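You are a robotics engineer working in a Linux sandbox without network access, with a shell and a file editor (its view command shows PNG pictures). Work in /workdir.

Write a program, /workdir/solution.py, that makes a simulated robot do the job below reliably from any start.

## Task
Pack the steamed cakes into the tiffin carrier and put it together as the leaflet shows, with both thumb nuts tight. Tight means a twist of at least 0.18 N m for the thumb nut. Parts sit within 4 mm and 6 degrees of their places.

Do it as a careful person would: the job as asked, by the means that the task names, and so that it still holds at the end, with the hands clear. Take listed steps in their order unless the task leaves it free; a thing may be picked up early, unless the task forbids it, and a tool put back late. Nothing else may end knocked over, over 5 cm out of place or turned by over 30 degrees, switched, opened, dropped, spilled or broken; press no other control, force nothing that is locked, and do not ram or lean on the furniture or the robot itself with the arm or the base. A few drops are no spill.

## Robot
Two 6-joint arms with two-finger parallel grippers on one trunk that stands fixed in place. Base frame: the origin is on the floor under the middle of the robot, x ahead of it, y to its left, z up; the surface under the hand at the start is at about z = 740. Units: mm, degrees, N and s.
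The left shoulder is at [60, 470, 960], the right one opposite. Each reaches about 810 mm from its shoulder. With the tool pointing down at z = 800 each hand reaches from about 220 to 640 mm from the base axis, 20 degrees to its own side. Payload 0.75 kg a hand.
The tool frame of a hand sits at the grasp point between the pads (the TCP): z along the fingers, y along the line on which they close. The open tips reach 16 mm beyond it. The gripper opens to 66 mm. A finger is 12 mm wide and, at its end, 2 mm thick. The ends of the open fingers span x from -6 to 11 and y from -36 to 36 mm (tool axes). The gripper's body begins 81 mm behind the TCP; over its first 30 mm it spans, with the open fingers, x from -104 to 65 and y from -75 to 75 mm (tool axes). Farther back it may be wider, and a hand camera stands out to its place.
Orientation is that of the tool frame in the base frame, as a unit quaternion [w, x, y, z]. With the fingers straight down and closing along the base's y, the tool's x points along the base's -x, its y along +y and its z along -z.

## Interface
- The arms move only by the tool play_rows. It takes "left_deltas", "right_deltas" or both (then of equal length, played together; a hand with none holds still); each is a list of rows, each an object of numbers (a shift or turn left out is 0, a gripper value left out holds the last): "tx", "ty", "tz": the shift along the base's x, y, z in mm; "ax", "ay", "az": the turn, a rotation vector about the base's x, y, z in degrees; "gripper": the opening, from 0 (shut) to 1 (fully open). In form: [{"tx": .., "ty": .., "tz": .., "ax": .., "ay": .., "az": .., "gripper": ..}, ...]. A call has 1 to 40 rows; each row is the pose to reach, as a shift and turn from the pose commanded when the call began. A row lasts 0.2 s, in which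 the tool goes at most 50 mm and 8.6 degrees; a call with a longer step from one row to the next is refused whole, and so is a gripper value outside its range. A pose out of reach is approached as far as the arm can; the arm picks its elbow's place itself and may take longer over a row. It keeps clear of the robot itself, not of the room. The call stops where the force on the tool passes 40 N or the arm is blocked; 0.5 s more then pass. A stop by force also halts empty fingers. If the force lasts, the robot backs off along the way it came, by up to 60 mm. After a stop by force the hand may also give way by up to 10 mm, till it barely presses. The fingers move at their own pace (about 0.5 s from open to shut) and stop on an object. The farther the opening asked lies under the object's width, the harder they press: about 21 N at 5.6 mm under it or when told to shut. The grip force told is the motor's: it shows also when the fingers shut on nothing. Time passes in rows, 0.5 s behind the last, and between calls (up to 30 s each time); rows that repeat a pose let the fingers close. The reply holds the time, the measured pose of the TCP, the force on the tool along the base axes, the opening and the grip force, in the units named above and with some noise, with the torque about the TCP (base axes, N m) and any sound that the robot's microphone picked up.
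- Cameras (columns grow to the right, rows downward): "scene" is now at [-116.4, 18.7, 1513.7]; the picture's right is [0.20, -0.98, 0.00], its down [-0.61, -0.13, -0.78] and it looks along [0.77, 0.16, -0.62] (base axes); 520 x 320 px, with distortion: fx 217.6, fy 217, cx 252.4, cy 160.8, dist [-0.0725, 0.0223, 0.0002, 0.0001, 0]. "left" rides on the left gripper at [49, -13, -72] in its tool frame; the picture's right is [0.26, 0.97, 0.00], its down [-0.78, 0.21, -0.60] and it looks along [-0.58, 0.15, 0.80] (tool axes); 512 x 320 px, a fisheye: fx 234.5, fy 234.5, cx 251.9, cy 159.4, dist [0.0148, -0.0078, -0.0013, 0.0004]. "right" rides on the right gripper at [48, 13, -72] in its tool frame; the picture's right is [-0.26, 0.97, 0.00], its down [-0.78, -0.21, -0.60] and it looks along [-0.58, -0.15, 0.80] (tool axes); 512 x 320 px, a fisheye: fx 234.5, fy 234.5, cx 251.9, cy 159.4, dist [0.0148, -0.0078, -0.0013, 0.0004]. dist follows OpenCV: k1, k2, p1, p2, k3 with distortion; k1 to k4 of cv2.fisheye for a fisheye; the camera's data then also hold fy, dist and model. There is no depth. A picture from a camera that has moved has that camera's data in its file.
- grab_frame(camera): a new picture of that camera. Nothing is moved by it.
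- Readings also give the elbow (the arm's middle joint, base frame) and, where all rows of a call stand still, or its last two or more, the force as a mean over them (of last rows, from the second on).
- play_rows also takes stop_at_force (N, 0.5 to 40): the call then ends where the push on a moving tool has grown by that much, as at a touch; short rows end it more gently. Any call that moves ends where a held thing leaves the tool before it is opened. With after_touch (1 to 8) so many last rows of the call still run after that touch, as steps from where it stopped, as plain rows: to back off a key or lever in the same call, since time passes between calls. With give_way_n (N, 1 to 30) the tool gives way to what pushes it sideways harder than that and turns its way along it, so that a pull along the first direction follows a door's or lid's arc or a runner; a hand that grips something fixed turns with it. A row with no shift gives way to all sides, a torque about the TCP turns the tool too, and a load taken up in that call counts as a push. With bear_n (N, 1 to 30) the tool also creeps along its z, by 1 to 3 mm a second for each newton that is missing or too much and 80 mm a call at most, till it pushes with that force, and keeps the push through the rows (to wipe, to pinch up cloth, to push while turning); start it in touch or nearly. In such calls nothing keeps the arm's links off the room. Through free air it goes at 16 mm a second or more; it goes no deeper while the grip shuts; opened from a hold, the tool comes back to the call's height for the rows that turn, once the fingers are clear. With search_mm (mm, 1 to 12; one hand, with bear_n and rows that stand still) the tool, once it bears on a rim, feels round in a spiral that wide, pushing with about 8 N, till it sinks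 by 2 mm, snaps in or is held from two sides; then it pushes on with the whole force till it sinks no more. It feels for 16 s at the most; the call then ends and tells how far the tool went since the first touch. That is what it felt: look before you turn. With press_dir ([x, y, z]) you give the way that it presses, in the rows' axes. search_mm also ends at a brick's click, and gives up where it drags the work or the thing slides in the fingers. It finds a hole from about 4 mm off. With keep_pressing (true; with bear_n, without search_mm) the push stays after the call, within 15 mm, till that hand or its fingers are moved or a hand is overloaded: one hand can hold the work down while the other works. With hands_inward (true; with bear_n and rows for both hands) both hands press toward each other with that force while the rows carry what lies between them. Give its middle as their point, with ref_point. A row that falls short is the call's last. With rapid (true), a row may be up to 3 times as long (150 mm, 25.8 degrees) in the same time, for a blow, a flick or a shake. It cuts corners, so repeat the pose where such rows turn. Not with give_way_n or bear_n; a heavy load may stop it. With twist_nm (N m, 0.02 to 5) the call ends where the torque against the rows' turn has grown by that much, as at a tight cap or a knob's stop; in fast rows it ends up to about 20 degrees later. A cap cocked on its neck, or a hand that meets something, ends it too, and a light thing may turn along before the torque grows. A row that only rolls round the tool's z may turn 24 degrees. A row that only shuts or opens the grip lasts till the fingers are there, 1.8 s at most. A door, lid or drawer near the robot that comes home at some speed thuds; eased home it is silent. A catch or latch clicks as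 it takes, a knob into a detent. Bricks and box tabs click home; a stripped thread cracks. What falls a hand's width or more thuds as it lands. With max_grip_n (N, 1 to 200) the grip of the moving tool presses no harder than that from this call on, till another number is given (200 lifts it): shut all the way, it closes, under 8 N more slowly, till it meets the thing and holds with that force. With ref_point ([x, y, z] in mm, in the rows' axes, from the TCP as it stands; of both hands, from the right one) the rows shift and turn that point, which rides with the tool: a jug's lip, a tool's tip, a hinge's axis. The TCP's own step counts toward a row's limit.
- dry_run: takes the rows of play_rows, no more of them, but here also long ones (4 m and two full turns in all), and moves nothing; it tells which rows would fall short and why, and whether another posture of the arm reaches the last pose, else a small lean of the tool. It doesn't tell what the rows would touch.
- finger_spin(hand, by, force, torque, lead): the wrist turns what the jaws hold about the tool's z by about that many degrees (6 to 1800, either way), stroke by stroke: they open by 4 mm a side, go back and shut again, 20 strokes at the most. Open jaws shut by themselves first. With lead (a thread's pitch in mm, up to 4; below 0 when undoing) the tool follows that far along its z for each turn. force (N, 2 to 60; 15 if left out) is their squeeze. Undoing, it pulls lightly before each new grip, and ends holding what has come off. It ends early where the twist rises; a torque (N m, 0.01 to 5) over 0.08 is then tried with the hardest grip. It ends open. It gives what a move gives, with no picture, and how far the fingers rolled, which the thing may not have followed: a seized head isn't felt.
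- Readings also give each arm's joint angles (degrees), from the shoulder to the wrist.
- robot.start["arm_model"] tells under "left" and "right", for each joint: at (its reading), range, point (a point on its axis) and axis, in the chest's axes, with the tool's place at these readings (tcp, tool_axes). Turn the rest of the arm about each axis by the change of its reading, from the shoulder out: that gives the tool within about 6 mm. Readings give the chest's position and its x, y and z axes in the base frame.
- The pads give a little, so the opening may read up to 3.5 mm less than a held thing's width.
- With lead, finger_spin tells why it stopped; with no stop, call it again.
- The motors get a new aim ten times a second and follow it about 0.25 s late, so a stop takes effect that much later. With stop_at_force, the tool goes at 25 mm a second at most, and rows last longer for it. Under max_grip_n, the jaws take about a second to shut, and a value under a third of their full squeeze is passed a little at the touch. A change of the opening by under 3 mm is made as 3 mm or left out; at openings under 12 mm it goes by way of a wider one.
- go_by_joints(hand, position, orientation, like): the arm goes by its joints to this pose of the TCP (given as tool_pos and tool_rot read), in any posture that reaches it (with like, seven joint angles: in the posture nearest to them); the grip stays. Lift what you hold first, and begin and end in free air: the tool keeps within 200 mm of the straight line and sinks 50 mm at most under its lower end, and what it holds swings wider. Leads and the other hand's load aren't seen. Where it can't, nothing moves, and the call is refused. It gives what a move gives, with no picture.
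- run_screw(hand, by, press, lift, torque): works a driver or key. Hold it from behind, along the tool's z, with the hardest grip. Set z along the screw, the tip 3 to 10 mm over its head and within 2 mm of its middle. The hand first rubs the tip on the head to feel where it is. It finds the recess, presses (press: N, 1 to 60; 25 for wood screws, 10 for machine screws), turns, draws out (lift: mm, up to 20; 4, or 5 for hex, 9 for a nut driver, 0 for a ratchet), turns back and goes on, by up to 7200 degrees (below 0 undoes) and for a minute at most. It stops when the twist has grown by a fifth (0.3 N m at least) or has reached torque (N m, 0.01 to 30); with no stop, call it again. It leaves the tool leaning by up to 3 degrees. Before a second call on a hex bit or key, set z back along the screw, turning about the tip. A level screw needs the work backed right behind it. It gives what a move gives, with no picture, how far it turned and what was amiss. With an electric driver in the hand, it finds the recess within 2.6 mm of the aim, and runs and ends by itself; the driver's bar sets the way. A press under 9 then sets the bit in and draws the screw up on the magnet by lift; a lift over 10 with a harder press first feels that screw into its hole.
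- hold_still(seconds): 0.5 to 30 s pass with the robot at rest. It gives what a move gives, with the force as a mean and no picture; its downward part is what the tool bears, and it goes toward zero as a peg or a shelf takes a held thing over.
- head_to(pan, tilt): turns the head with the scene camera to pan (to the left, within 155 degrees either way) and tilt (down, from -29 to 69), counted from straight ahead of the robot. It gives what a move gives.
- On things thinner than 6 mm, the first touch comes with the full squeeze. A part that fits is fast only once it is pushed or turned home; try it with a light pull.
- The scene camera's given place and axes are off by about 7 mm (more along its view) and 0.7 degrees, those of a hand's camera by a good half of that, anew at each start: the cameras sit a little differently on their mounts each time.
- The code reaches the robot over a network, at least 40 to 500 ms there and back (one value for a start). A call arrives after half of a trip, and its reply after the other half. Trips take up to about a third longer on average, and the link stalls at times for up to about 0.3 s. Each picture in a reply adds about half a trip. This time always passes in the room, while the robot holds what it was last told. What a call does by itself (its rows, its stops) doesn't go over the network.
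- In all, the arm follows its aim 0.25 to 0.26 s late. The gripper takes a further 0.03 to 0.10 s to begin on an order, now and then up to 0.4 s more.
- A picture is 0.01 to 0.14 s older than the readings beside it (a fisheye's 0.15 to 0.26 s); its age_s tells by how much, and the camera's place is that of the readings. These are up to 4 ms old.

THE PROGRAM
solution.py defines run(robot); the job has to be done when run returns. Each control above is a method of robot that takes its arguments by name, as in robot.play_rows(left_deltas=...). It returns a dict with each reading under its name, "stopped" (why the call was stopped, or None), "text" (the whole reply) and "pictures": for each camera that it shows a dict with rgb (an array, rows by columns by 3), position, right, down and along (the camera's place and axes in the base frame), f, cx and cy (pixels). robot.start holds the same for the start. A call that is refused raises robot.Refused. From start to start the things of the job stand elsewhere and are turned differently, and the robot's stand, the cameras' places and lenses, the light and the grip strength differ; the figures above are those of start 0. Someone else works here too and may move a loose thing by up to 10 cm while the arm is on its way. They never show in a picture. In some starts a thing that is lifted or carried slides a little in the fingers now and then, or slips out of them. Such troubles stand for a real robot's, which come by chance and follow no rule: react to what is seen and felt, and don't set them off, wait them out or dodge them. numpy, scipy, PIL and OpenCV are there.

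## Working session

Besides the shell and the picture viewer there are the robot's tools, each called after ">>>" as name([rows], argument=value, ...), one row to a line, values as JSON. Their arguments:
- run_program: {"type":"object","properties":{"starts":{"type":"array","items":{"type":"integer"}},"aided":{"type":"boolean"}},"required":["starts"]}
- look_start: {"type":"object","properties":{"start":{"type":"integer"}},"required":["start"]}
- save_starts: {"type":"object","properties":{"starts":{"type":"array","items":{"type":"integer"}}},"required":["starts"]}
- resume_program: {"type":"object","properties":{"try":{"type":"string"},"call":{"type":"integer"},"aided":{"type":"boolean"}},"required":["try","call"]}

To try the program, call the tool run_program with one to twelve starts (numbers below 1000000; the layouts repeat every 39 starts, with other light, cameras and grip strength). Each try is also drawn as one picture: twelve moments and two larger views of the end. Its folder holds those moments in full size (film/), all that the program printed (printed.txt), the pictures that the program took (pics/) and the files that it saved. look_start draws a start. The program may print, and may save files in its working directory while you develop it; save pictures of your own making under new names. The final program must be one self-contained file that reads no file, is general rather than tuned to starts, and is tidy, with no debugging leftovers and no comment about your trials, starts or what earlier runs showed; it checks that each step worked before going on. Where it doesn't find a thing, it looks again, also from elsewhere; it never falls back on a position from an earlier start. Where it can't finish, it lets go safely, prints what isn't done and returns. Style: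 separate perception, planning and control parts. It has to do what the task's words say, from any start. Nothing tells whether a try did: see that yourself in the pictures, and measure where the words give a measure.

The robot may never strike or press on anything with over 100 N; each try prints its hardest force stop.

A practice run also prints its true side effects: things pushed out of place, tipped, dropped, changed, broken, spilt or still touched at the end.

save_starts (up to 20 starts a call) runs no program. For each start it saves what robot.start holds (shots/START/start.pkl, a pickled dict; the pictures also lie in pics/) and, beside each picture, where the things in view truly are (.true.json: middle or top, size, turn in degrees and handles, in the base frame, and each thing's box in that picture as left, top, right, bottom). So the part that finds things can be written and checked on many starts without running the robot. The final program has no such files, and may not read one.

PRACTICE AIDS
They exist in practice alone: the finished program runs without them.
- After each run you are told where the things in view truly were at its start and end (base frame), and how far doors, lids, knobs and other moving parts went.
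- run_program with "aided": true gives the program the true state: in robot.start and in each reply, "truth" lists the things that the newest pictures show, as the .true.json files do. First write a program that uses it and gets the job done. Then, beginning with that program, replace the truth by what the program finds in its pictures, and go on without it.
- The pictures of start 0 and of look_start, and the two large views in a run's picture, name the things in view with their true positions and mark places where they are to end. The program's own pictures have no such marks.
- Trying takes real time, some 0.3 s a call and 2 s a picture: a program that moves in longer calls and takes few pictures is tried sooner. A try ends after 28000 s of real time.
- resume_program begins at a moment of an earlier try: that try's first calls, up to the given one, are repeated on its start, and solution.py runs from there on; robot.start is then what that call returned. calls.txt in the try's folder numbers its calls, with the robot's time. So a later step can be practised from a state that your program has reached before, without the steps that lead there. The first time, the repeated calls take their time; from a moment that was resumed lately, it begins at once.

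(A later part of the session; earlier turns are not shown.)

```bash
cd /workdir && ls && wc -l src/*.py dev/*.py && cat dev/mk.sh && cat dev/full.py && cat dev/debug.py
```

```text
dev
old
pics
runs
shots
solution.py
src
start0
v
   173 src/a_geom.py
   120 src/b_solids.py
    80 src/c_shapes.py
   209 src/d_view.py
   226 src/e_belief.py
   287 src/f_scene.py
   453 src/g_plan.py
   146 src/h_control.py
   508 src/i_skills.py
    53 dev/ba.py
    60 dev/base.py
    88 dev/debug.py
    17 dev/e1.py
    63 dev/fake.py
    41 dev/fitfinger.py
    52 dev/fitfinger2.py
    36 dev/full.py
    16 dev/jr.py
    30 dev/kin.py
    28 dev/lay.py
    34 dev/learncol.py
    11 dev/lib.py
    21 dev/map.py
    11 dev/mont.py
    13 dev/om.py
    10 dev/replay.py
    19 dev/sag.py
    34 dev/sag2.py
    35 dev/sag3.py
    44 dev/shapes0.py
    10 dev/t1.py
    11 dev/t2.py
     7 dev/t3.py
    15 dev/t4.py
    16 dev/t5.py
     3 dev/t6.py
    12 dev/t7.py
     8 dev/tr.py
     7 dev/up.py
    25 dev/x1.py
    36 dev/x2.py
    37 dev/x3.py
    70 dev/x4.py
    19 dev/x5.py
  3194 total
#!/bin/bash
cd /workdir; cat src/*.py "$@" > solution.py
_run=run
RESUME=globals().get('RESUME')
def snapshot(job):
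    b=job.rig.belief; ix=lambda n:None if n is None else b.nodes.index(n)
    return dict(saved=b.saved(),parents=[ix(n.parent) for n in b.nodes],found=[(t.found,t.failures) for t in job.scene.stock],fitted=[ix(t) for t in job.fitted],gains=job.scene.gains,
      arms=[(a.aim,ix(a.held),a.told_mount,a.linkage.joints,a.linkage.read,a.gap,a.chain.shoulder) for a in job.rig.arms])
def restore(job,d):
    b=job.rig.belief; nd=lambda i:None if i is None else b.nodes[i]
    b.restore(d['saved']); job.fitted=[nd(i) for i in d['fitted']]; job.scene.gains=d['gains']
    for n,p in zip(b.nodes,d['parents']): n.parent=nd(p)
    for t,f in zip(job.scene.stock,d['found']): t.found,t.failures=f
    for a,x in zip(job.rig.arms,d['arms']): a.aim,h,a.told_mount,a.linkage.joints,a.linkage.read,a.gap,_=x; a.held=nd(h)
def run(robot):
    global LOGF
    import traceback,builtins,base64,zlib
    LOGF=open('log.txt','w'); R=Tap(robot); t0=time.time(); ck=None
    if RESUME:
        ck=pickle.loads(zlib.decompress(base64.b64decode(RESUME))); R.n=ck['n']; R.t=R.start['time_s']
        R.start={**ck['start'],**{k:v for k,v in R.start.items() if k!='pictures'}}
    def both(*a): log('PRINT',*a); builtins.print(*a)
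    globals()['print']=lambda *a,**k: builtins.print(*a,**k) if k else both(*a)
    st=Job.steps
    def mark(job,i):
        s={k:v for k,v in R.start.items() if k not in('truth','text')}; s['pictures']={c:{y:w for y,w in p.items() if y!='rgb'} for c,p in s['pictures'].items()}
        pickle.dump(dict(n=R.n,step=i,start=s,state=snapshot(job)),open(f'ck{R.n}.pkl','wb'))
    def steps(self):
        globals()['MARK2']=lambda job:mark(job,99)
        if ck: restore(self,ck['state'])
        if ck and 'experiment' in globals(): yield 'experiment',lambda:experiment(self,R); return
        for i,(w,f) in enumerate(st(self)):
            if not ck or i>=ck['step']: yield w,(lambda i=i,w=w,f=f:(log(f'== {w} [{R.n}] t={R.t:.0f}'),globals().update(MARK=lambda:mark(self,i)),mark(self,i),f()))
    Job.steps=steps
    for cls,name in((Hands,'fit'),(Nutting,'__enter__')): wrapm(cls,name,before=lambda self,*a,name=name,**k:(log(f'  -- {name} [{R.n}]'),globals().get('MARK',int)()))
    try: _run(R)
    except Exception: print(traceback.format_exc()[-900:])
    finally: R.save(); print(f'robot {R.t:.0f}s real {time.time()-t0:.0f}s cpu {time.process_time():.0f}s calls {R.n}',*HIST)


# ---------------- dev only ----------------
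import pickle, time
np.set_printoptions(linewidth=220,suppress=True,precision=1)
KIND=lambda n:n.replace('tiffin ','').replace('steamed ','').replace('carrying ','').replace('thumb ','').replace('black work ','')
DRAW=True; LOUD=False; LOGF=None
def log(*a):
    if LOGF: print(*a,file=LOGF,flush=True)
    elif LOUD: print(*a)
class Tap:
    """records calls"""
    def __init__(s,robot): s._r=robot; s.start=robot.start; s.Refused=robot.Refused; s.log=[]; s.reply={}; s.n=0; s.truth=robot.start.get('truth'); s.t=0
    def __getattr__(s,k):
        if k.startswith('__'): raise AttributeError(k)
        f=getattr(s._r,k)
        def g(**a):
            r=f(**a); s.n+=1; s.truth=r.get('truth') or s.truth; s.t=r.get('time_s',s.t)
            s.log.append((k,a,{x:({c:{y:w for y,w in p.items() if y!='rgb'} for c,p in v.items()} if x=='pictures' else v) for x,v in r.items()}))
            if k!='grab_frame': s.reply=r
            if k=='grab_frame': s.log[-1][2]['jpg']=cv2.imencode('.png',r['pictures'][a['camera']]['rgb'])[1]
            if r.get('stopped'): log(f'  [{s.n}] stopped:',r['stopped'])
            for l in r.get('text','').split('\n'):
                if l.startswith('heard'): log(f'  [{s.n}] SOUND',l)
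            return r
        return g
    def save(s): pickle.dump(dict(start=s.start,log=s.log),open('log.pkl','wb'))
def overlay(view,things,scale=2):
    im=cv2.resize(np.clip(view.raw,0,255).astype(np.uint8)[...,::-1],None,fx=scale,fy=scale,interpolation=cv2.INTER_CUBIC)
    e=visible_edges(view,things,[t for t in things if t.kind!='table']); off,cl=match_edges(view,e,2)
    for p,o,c in zip(e['pixels'],off,cl):
        cv2.circle(im,tuple(np.rint(((p+.5)*scale-.5)*4).astype(int)),int(scale*1.6),(0,255,0) if c>.25 and abs(o)<1.3 else (0,0,255),-1,cv2.LINE_AA,2)
    return im
def show(p): return f'{p[:3,3]} yaw {yaw_of(p):.1f} tilt {tilt_of(p):.1f}'
def middle(t): return apply(t.pose,[0,0,(SKINS[t.kind][:,2].max())/2]) if t.kind in SKINS else t.place
def versus(t,truth):
    c=[x for x in truth or [] if KIND(x['name'])==t.kind]
    if not c: return ''
    x=min(c,key=lambda x:norm(middle(t)-x['centre']))
    return f"true{np.round(middle(t)-x['centre']).astype(int)} tilt {tilt_of(t.pose):.0f}/{x.get('tilt',0)}"+('' if t.small else f" dyaw {wrap(yaw_of(t.pose)-x['yaw'],180):.0f}")
_hv=Scene.hand_view
def hand_view(self,*a): self.last=_hv(self,*a); return self.last
Scene.hand_view=hand_view
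_look=Scene.correct
def look(self,view,focus):
    t0=time.process_time(); had=self.things; r=_look(self,view,focus); R=self.rig.robot; n=R.n
    if DRAW: cv2.imwrite(f'o{n:04d}.jpg',overlay(self.last,self.things),[1,85])
    bad=[(t.kind,int(c),round(float(s),2)) for t,(c,s) in self.seen.items() if 12<c<1e9 and s<.45 and t not in focus]
    log(f'  [{n}] t={R.t:.0f} look {time.process_time()-t0:.1f}s',*[f'{t.kind} {self.seen[t][0]:.0f} {self.seen[t][1]:.2f} {versus(t,R.truth)};' for t in focus if t in self.seen],'BAD '+str(bad) if bad else '')
    for t in self.things:
        if t not in had or self.seen.get(t,(0,))[0]>1e9: log('     FOUND',t.kind,show(t.pose),versus(t,R.truth))
    return r
Scene.correct=look
HIST=[]
SHORT=lambda t:''.join(w[0] for w in t.kind.split()) if ' ' in t.kind else t.kind[:3]
def wrapm(cls,name,after=None,before=None):
    f=getattr(cls,name)
    def g(self,*a,**k):
        if before: before(self,*a,**k)
        t0=time.process_time(); r=f(self,*a,**k)
        if after: after(self,r,time.process_time()-t0,*a,**k)
        return r
    setattr(cls,name,g)
def _tr(self,r,dt,thing,seat=None,keep_out=None):
    if r is None: log('  PLAN none',thing.kind); return
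    at=steady_pose(thing)@r.grasp; to=r.goal@(r.grasp if r.arm.held or not thing.small else Hands.unspun(r.grasp))
    log(f'  PLAN {thing.kind} {show(thing.pose)} {r.arm.name} {"held" if r.arm.held else "pick"} -> {"seat" if r.seat else "park"} {show(r.goal)} cost {r.cost:.1f} lean {180-tilt_of(at):.0f}>{180-tilt_of(to):.0f} ({dt:.1f}s)')
    if r.arm.held and (not r.seat or r.cost>8): HIST.append(f'{SHORT(thing)}{"" if r.seat else "/"+r.arm.name[0]}:{r.cost:.0f}')
wrapm(Planner,'transfer',_tr)
def _si(self,r,dt,fixed):
    d=step_between(self.scene.frame.pose,r[0]); reach=norm(apply(r[0],[(s*SPAN,0,0) for s in SIDES])[:,:2]-self.fitter.chain.shoulder[:2],axis=1)
    log(f'  SITE {show(r[0])} move {d[[0,1,5]]} reach {reach} blockers {[t.kind for t in r[1]]} ({dt:.1f}s)')
    if not r[1]: HIST.append(f'haul({d[0]:.0f},{d[1]:.0f},{d[5]:.0f})' if d.any() and norm(d)>1 else f'reach{reach.max():.0f}')
wrapm(Planner,'site',_si)
wrapm(Hands,'thread',lambda self,r,dt,arm,*a: log('   THREADED'))
def _ns(self,r,dt,angle,step,twist):
    if r[1] or r[2] or step<10: log(f'   STROKE {r[0]:.0f} stop {r[1]} aside {r[2]} twist {twist:.2f} q6 {self.arm.linkage.joints[5]}',[(x['centre'][2],x['yaw']) for x in self.hands.rig.robot.truth or [] if 'nut' in x['name'] and x['centre'][2]>900])
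wrapm(Nutting,'stroke',_ns)
wrapm(Nutting,'watch',lambda self,r,dt,*a: log(f'     nut {self.nut.local[:3,3]-self.seat.local[:3,3]} in tool {apply(inverse(self.arm.pose),self.nut.place+9.5*UP)} frame {show(self.scene.frame.pose)}'))
wrapm(Arm,'settle',lambda self,r,dt,target,*a,**k: log('   settled',step_between(target,self.pose)))

def _sr(self,r,dt,thing,seat): log(f'   SITS {thing.kind} off {thing.local[:3,3]-seat.local[:3,3]} tilt {tilt_of(thing.local):.1f}',versus(thing,self.rig.robot.truth))
wrapm(Job,'check_seat',_sr)
def _tk(self,r,dt,arm,thing,grasp,opening): log(f'   TAKE {thing.kind} {r} gap {arm.gap}')
wrapm(Hands,'take',_tk)
def _ch(self,r,dt,arm,*o):
    t=arm.held; log(f'     in hand {t.local[:3,3]} axis {t.local[:3,2]*57.3} gap {arm.gap}'+(f' rel {show(inverse(self.scene.frame.pose)@t.pose)} F {self.rig.robot.reply.get(arm.name+"_ft_force")}' if o else ''))
wrapm(Hands,'check_hold',_ch)
```

```bash
cd /workdir && cat src/i_skills.py
```

```text
class Hands:
    """The skills: looking for things, taking them, setting them down, and turning the nuts."""

    def __init__(self, rig, scene, planner):
        self.rig, self.scene, self.planner, self.belief = rig, scene, planner, rig.belief

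    def go(self, arm, target, gap=None):
        """Takes a clear way to a pose, after the other arm has made room."""
        other = self.rig.other(arm)
        if abs(other.pose[1, 3] - target[1, 3]) < 330 or abs(other.pose[1, 3]) < 330 and other.pose[2, 3] < 970:
            self.rest(other)
        self.travel(arm, target, gap)

    def travel(self, arm, target, gap=None):
        way = clear_way(self.scene, arm, target, max(gap or 0, arm.gap))
        if way is None:
            raise Trouble(f"there is no clear way for the {arm.name} arm")
        arm.follow(way, gap)

    def rest(self, arm):
        if arm.miss(self.planner.rest_pose(arm)) > 40:
            self.travel(arm, self.planner.rest_pose(arm))

    def view(self, point, *focus, height=985, arms=None, whim=0.0):
        """Looks at a point from above; tells whether the things in focus showed."""
        arm, at = self.planner.viewpoint(point, height, arms, whim)
        if arm is None:
            return False
        self.go(arm, at)
        return self.scene.look(arm, *focus)

    def survey(self):
        """Looks the board over with both hands."""
        for arm, places in zip(self.rig.arms, ((-70, -310), (130, 340))):
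            for x in places:
                self.view(apply(self.scene.board.pose, (x, 0, 0)), height=1000, arms=[arm])

    def search(self, thing):
        """Looks from more and more places until the thing is found, first where it last was."""
        grid = itertools.product((-450, -300, -150, 0, 150, 300, 450), (-110, 100), [0])
        points, last = apply(self.scene.board.pose, list(grid)), thing.place
        if last.any():
            below = np.r_[last[:2], BOARD_Z]
            points = [last if last[2] < BOARD_Z + ROD_TOP else below, below, *sorted(points, key=lambda point: norm(point - last))]
        for whim, arms in ((1, [arm for arm in self.rig.arms if arm.held is None]), (5, self.rig.arms)):
            for point in points:
                if not thing.found:
                    self.view(point, whim=whim, arms=arms)
        if not thing.found:
            raise Lost(f"a {thing.kind} is nowhere to be seen")

    def take(self, arm, thing, grasp, opening):
        """Grips a thing with the tool at that pose in its frame; tells False if it was not as planned for."""
        grip, planned = GRIPS[thing.family], steady_pose(thing) @ grasp
        self.go(arm, planned @ BACK_OFF, opening)
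        self.belief.loosen(thing, thing.spread(1.5, yaw=1) if thing.parent is None else thing.spread(0.3))
        if not self.scene.inspect(arm, thing):
            self.scene.forget(thing)
            raise Trouble(f"the {thing.kind} is not where it was")
        target = steady_pose(thing) @ grasp
        change = step_between(planned, target)
        if norm(change[:3]) > 14 or norm(change[3:]) > 9:
            return False
        arm.follow(np.concatenate([glide(arm.pose, target @ pose((0, 0, -30)), 0.5),
                                   glide(target @ pose((0, 0, -30)), target, 0.4)]))
        arm.settle(target, 1.8)
        arm.grip(0, grip.force)
        if not grip.least < arm.gap < grip.most:
            arm.grip(opening)
            arm.move(arm.pose @ BACK_OFF, 0.5)
            raise Trouble(f"the fingers missed the {thing.kind}")
        if thing.small:
            thing.local = pose(thing.local[:3, 3], thing.local @ inverse(thing.pose) @ target @ inverse(self.unspun(grasp)))
        if thing.family == "handle":
            askew = np.degrees(np.arctan(grasp[2, 1] / grasp[1, 1]))
            thing.local = thing.local @ HANDLE_GRIP @ pose(rotation=about(0, askew)) @ inverse(HANDLE_GRIP)
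        self.belief.attach(thing, arm.hand)
        self.belief.loosen(thing, thing.spread(1.2, 1.2, 2, 2))
        arm.held = thing
        return True

    @staticmethod
    def unspun(grasp):
        """The same grasp of a round thing, in a frame whose y runs along the closing of the fingers."""
        return pose(rotation=about(2, 90 - bearing(grasp[:3, 1]))) @ grasp

    def pick(self, transfer, thing):
        arm = transfer.arm
        if self.take(arm, thing, transfer.grasp, transfer.opening):
            arm.move(raised(arm.pose, LIFT), 0.5)
            self.check_hold(arm)

    def check_hold(self, arm, *others):
        """Makes sure by feel and by eye that the thing is still in the fingers, and finds how it sits there."""
        thing = arm.held
        if arm.gap < GRIPS[thing.family].least:
            raise Trouble(f"the {thing.kind} slipped out")
        self.belief.loosen(thing, thing.spread(0.2, 0.2, 0.3, 0.3))
        self.scene.look(arm, *others, thing)
        for other in others:
            if self.scene.belied(other):
                self.scene.forget(other)
                raise Trouble(f"the {other.kind} is not where it was")

    def aim(self, arm, goal, height):
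        """The tool pose that puts the held thing that high over a goal."""
        return raised(goal, height) @ inverse(arm.held.local)

    def release(self, arm, parent=None):
        thing, at = arm.held, arm.pose
        self.belief.attach(thing, parent)
        arm.held = None
        arm.grip(GRIPS[thing.family].release)
        arm.settle(at, 3.5, tries=1)

    def withdraw(self, arm, height):
        arm.move(raised(arm.pose, height), 0.5)

    def set_down(self, transfer, thing):
        """Parks the held thing on the board."""
        arm, goal = transfer.arm, transfer.goal
        self.go(arm, self.aim(arm, goal, LIFT))
        self.check_hold(arm)
        if not np.isfinite(strain(arm, self.aim(arm, goal, 0))) or arm.miss(self.aim(arm, goal, LIFT)) > 25:
            return
        arm.move(self.aim(arm, goal, 5), 0.4)
        arm.move(self.aim(arm, goal, 0.5), 0.15, free=False)
        self.release(arm)
        lying = tilt_of(goal) > 45
        at = thing.pose if lying else flat_pose(*thing.place[:2], BOARD_Z, yaw_of(thing.pose))
        self.belief.put(thing, at, thing.spread(4, 2, 10) if lying else thing.spread(3, yaw=2))
        if not lying:
            thing.rests.append(pose(thing.place) if thing.small else at)
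        self.withdraw(arm, 45)
        if not self.scene.inspect(arm, thing):
            self.scene.forget(thing)

    def fit(self, transfer, thing):
        """Brings the held thing to its seat and lets go."""
        arm, seat = transfer.arm, transfer.seat
        local = inverse(seat.parent.pose) @ transfer.goal
        entry, hover = entry_height(thing, seat), hover_height(thing, seat)

        def aim(height):
            return self.aim(arm, seat.parent.pose @ local, height)

        def look_at(height):
            self.check_hold(arm, self.scene.frame)
            return arm.miss(aim(height)) < 20 and np.isfinite(strain(arm, aim(height)))

        self.go(arm, aim(hover))
        if not look_at(hover):
            return
        if thing.family == "cake":
            arm.move(aim(entry + 6), 0.5)
            if not look_at(entry + 6):
                return
            arm.move(aim(12), 0.4)
            look_at(12)
            arm.settle(aim(12), 1.5)
            arm.move(aim(1), 0.15, free=False)
        else:
            arm.follow(np.concatenate([glide(arm.pose, aim(hover - 5), 0.5), glide(aim(hover - 5), aim(entry + 7), 0.4)]))
            self.thread(arm, aim, entry, look_at)
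            if thing.family != "nut":
                arm.move(aim(5), 0.3)
                look_at(5)
                arm.move(aim(0), 0.15, free=False)
        self.release(arm, seat.parent)
        if thing.family == "nut":
            self.belief.put(thing, raised(local, entry - 6), thing.spread(0.2, 2), seat.parent)
        else:
            self.belief.put(thing, local, thing.spread(2, 1.5, 4) if thing.small else thing.spread(1.2, 1, 1.5, 0.7), seat.parent)
        self.withdraw(arm, 40)

    def thread(self, arm, aim, entry, look_at):
        """Gets the holes of the held thing over the tips of the rods."""
        depth = 5 if arm.held.family == "nut" else 9
        for attempt in range(6):
            if not look_at(entry + 7):
                raise Trouble(f"the {arm.held.kind} shifted in the fingers")
            wobble = np.r_[self.planner.rng.normal(0, 0.5 * (attempt > 1), 2), 0]
            arm.settle(shifted(aim(entry + 5), wobble), 0.9)
            target = shifted(aim(entry - depth), wobble)
            arm.move(target, 0.12, free=False)
            look_at(entry - depth)
            miss = step_between(aim(entry - depth), arm.pose)
            if miss[2] < 0.55 * depth and norm(miss[3:5]) < 2.2:
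                return
            self.withdraw(arm, entry + 8 - (arm.pose[2, 3] - aim(0)[2, 3]))
        raise Trouble(f"the {arm.held.kind} does not go on the rods")

    def haul(self, pan, site):
        """Slides the frame to a site by the pan that sits on it."""
        arm, frame = self.rig.left, self.scene.frame
        grasp = self.planner.haul_grasp(pan, site)
        if grasp is None:
            raise Trouble("the frame is out of reach")
        local = pan.local
        if not self.take(arm, pan, grasp, GRIPS["pan"].opening):
            return
        for _ in range(6):
            step = step_between(frame.pose, site)
            length = max(norm(step[:3]) / 80, norm(step[3:]) / 20)
            if length < 0.1:
                break
            way = glide(frame.pose, moved(frame.pose, step / max(length, 1)), 0.3)
            self.belief.attach(frame, arm.hand)
            try:
                arm.follow(raised(way, 2.5) @ local @ inverse(pan.local), free=False)
            finally:
                self.belief.put(frame, flat_pose(*frame.place[:2], BOARD_Z, yaw_of(frame.pose)), frame.spread(3, yaw=3))
            self.check_hold(arm, frame)
        arm.move(self.aim(arm, frame.pose @ local, 0), 0.15, free=False)
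        self.release(arm, frame)
        self.belief.put(pan, local, pan.spread(1.2, 1, 1.5, 0.7), frame)
        self.withdraw(arm, 40)
        self.scene.look(arm, frame, pan)

    def recover(self):
        """After a trouble: notes what has left the fingers, and opens those again."""
        for arm in self.rig.arms:
            thing = arm.held
            if thing is not None:
                arm.grip(0, GRIPS[thing.family].force)
                if arm.gap < GRIPS[thing.family].least:
                    arm.held = None
                    self.scene.forget(thing)
                    arm.grip(GRIPS[thing.family].release)

    def leave(self, arm):
        """Sets down whatever the hand still holds, and takes it out of the way."""
        for _ in range(3):
            with contextlib.suppress(*self.rig.troubles):
                self.recover()
                transfer = arm.held and self.planner.transfer(arm.held)
                if transfer:
                    self.set_down(transfer, arm.held)
                if arm.held is None:
                    self.rest(arm)
                    return


class Nutting:
    """Turning a thumb nut that sits on its rod. The hand stays in one place, so that the carrier does too."""

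    SNUG, TIGHT = 0.12, 0.18    # N m
    SQUEEZE = 28

    def __init__(self, hands, nut, seat):
        self.hands, self.scene, self.belief, self.arm = hands, hands.scene, hands.belief, hands.rig.left
        self.nut, self.seat, self.grip = nut, seat, GRIPS["nut"]

    def __enter__(self):
        self.hands.go(self.arm, raised(self.hands.planner.stroke_middle(self.nut, self.seat), 35), self.grip.opening)
        self.watch()
        if self.scene.belied(self.nut):
            self.scene.forget(self.nut)
            raise Trouble("the nut is not on its rod")
        self.arm.move(self.middle, 0.4)
        self.centre(1.0)
        self.arm.grip(self.grip.release)
        return self

    def __exit__(self, *trouble):
        self.arm.settle(self.middle, 5, tries=1)
        self.hands.withdraw(self.arm, 45)

    @property
    def middle(self):
        return self.hands.planner.stroke_middle(self.nut, self.seat, self.arm.pose)

    @property
    def height(self):
        return self.nut.local[2, 3] - self.seat.local[2, 3]

    def watch(self, turned=0.0):
        """Finds the carrier and the nut again; the carrier may have turned along by so much."""
        frame, nut = self.scene.frame, self.nut
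        self.belief.loosen(self.arm.hand, [0.5, 0.5, 0, 0, 0, 1])
        self.belief.loosen(frame, frame.spread(1.5, yaw=1))
        self.belief.loosen(frame, carry_matrix(frame.place - nut.place)[:, 5:] * turned / 5)
        self.belief.put(nut, raised(self.seat.local, np.clip(self.height, 0, 10)), nut.spread(0.7, 1.2), frame)
        self.scene.look(self.arm, frame, nut)
        if not self.scene.shows(frame):
            raise Trouble("the carrier is not where it was")

    def centre(self, within, turned=0.0):
        self.watch(turned)
        if norm(step_between(self.arm.pose, self.middle)[:3] * [1, 1, 0.7]) > within:
            self.arm.settle(self.middle, 1.2)

    def stroke(self, angle, step, twist):
        """Turns back, grips the nut, turns it and lets go.

        Tells how far the hand turned, whether the twist stopped it, and whether it was pushed aside.
        """
        arm = self.arm
        arm.roll((arm.joints_for(self.middle)[5] - arm.aim[5]) * arm.chain.sign[5] - angle / 2)
        arm.grip(0, self.SQUEEZE)
        gripped, start = self.grip.least < arm.gap < self.grip.most, arm.pose
        stopped = arm.roll(angle, step, twist_nm=twist) if gripped else None
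        arm.grip(self.grip.release)
        if not gripped:
            raise Trouble("the fingers missed the nut")
        change = step_between(start, arm.pose)
        return norm(change[3:]), "torque" in (stopped or ""), norm(change[:2]) > 3.5

    def run_down(self):
        """Quick strokes until the nut bears on the handle."""
        for count in range(1, 61):
            turned, stopped, aside = self.stroke(STROKE, 23, self.SNUG)
            if stopped or aside or count % 5 == 0:
                self.centre(3)
                if self.height < (4.5 if stopped else 2 if aside else -np.inf):
                    return
        raise Trouble("the nut does not run down")

    def tighten(self):
        """Slow strokes until the twist stops two in a row; where the fingers slip first, less is asked."""
        for margin in (0.12, 0.08, 0.04):
            stops = 0
            for _ in range(6):
                turned, stopped, _ = self.stroke(50, 2.5, self.TIGHT + margin)
                self.centre(2.5, turned)
                stops = stops + 1 if stopped else 0
                if stops == 2:
                    return
            self.run_down()
        raise Trouble("the nut does not get tight")


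# ======================================================================================
# The job
# ======================================================================================

def is_seated(thing, seat, within=3.5, tilt=5.5):
    local = inverse(seat.parent.pose @ seat.local) @ thing.pose
    return norm(local[:3, 3]) < within and tilt_of(local) < tilt


class Job:
    """The steps of the leaflet, each checked before the next."""

    def __init__(self, robot):
        self.rig = Rig(robot)
        self.scene = Scene(self.rig)
        self.planner = Planner(self.scene)
        self.hands = Hands(self.rig, self.scene, self.planner)
        self.fitted = []

    def steps(self):
        """What is to be done, in words and as a function."""
        frame, scene = self.scene.frame, self.scene
        yield "find the things", self.find_things
        for level, (pan, cake) in enumerate(zip(PANS, CAKES)):
            seat = Seat(frame, pose((BASE_TOP + level * PAN_HEIGHT) * UP))
            yield f"put the {pan} on the frame", functools.partial(self.install, pan, seat)
            tray = next(thing for thing in scene.stock if thing.kind == pan)
            if level == 0:
                yield "bring the frame within reach", functools.partial(self.bring_near, tray)
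            for side in SIDES:
                seat = Seat(tray, pose((side * SEAT, 0, PLATE)))
                yield f"put a {cake} in the {pan}", functools.partial(self.install, cake, seat)
        top = BASE_TOP + len(PANS) * PAN_HEIGHT
        for level, kind in enumerate(("cover", "handle")):
            yield f"put the {kind} on", functools.partial(self.install, kind, Seat(frame, pose((top + level * PLATE) * UP)))
        seats = [Seat(frame, pose((side * SPAN, 0, top + 2 * PLATE))) for side in SIDES]
        for seat in seats:
            yield "screw a thumb nut on", functools.partial(self.install, "nut", seat)
        yield "tighten the thumb nuts", functools.partial(self.tighten, seats)

    def find_things(self):
        start = self.rig.robot.start
        picture = start["pictures"]["scene"]
        for pan in (10, 30, -10, 0):
            if self.scene.find_board(picture):
                break
            self.rig.call("head_to", pan=pan, tilt=45)
            picture = self.rig.picture("scene")
        else:
            raise Trouble("the work board is nowhere to be seen")
        for arm in self.rig.arms:
            self.scene.find_mount(arm, start["pictures"][arm.name])
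        for arm in self.rig.arms:
            self.scene.look(arm, picture=start["pictures"][arm.name])
        self.hands.survey()
        self.find_missing()

    def find_missing(self):
        for thing in self.scene.missing:
            self.hands.search(thing)

    def persist(self, attempt, tries):
        """Repeats an attempt until it tells that the step is done."""
        last = "too many tries"
        for _ in range(tries):
            try:
                self.find_missing()
                if attempt():
                    return
            except self.rig.troubles as trouble:
                if str(trouble) != last:
                    print(f"Trying again: {trouble}.")
                last = str(trouble)
                self.hands.recover()
        raise Trouble(last)

    def advance(self, thing, seat=None, keep_out=np.zeros((0, 2))):
        """Picks the thing up, or puts it down if it is in hand."""
        try:
            transfer = self.planner.transfer(thing, seat, keep_out)
            if transfer is None:
                self.hands.view(thing.place, thing, whim=5)
                raise Trouble(f"no hand can move the {thing.kind}")
            if transfer.arm.held is None:
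                self.hands.pick(transfer, thing)
            elif transfer.seat is None:
                self.hands.set_down(transfer, thing)
            else:
                self.hands.fit(transfer, thing)
        except Trouble:
            thing.failures += 1
            raise

    def install(self, kind, seat):
        """Gets a thing of that kind into a seat: the one in hand, or else the one nearest to the fitting arm."""
        def attempt():
            thing = min((thing for thing in self.scene.stock if thing.kind == kind and thing not in self.fitted),
                        key=lambda thing: (thing.parent is None, not is_seated(thing, seat, 40, 180),
                                           norm(thing.place - self.rig.left.chain.shoulder)))
            if thing.parent is None and is_seated(thing, seat):
                self.rig.belief.attach(thing, seat.parent)
            elif thing.parent is not seat.parent:
                self.advance(thing, seat)
                return False
            elif kind != "nut":
                self.check_seat(thing, seat)
            if kind == "nut":
                with Nutting(self.hands, thing, seat) as nutting:
                    nutting.run_down()
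            self.fitted.append(thing)
            return True

        self.persist(attempt, 30)

    def check_seat(self, thing, seat):
        frame, arm = self.scene.frame, self.rig.left
        shown = self.scene.look(arm, frame, thing) or self.hands.view(thing.place, frame, thing, arms=[arm])
        if shown and is_seated(thing, seat):
            return
        if shown and not thing.small:
            self.rig.belief.attach(thing, None)
        else:
            self.scene.forget(thing)
        raise Trouble(f"the {thing.kind} does not sit right")

    def tighten(self, seats):
        """Tightens the nuts by turns, since each changes the load on the other."""
        def attempt(nut, seat):
            with Nutting(self.hands, nut, seat) as nutting:
                nutting.tighten()
            return True

        for k in (1, 0, 1):
            self.persist(functools.partial(attempt, self.fitted[k - 2], seats[k]), 4)

    def bring_near(self, pan):
        """Slides the frame to where the wrist can turn upright over both rods, clearing the way first."""
        fixed = []

        def attempt():
            held = [arm.held for arm in self.rig.arms if arm.held]
            if not held:
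                self.site, self.blockers, self.ground = self.planner.site(fixed)
            if norm(step_between(self.scene.frame.pose, self.site)) < 1:
                return True
            for thing in held or self.blockers:
                if not held and self.planner.transfer(thing, keep_out=self.ground) is None:
                    fixed.append(thing)
                else:
                    self.advance(thing, keep_out=self.ground)
                return False
            self.hands.haul(pan, self.site)
            fixed.clear()
            return False

        self.persist(attempt, 24)

    def finish(self):
        for arm in self.rig.arms:
            self.hands.leave(arm)


def run(robot):
    job = Job(robot)
    steps = list(job.steps())
    for index, (words, step) in enumerate(steps):
        try:
            step()
        except (Lost, *job.rig.troubles) as trouble:
            print(f"Stopped: {trouble}. Not done: " + "; ".join(words for words, _ in steps[index:]) + ".")
            break
    else:
        print("The carrier is packed and put together, and both thumb nuts are tight.")
    job.finish()
```

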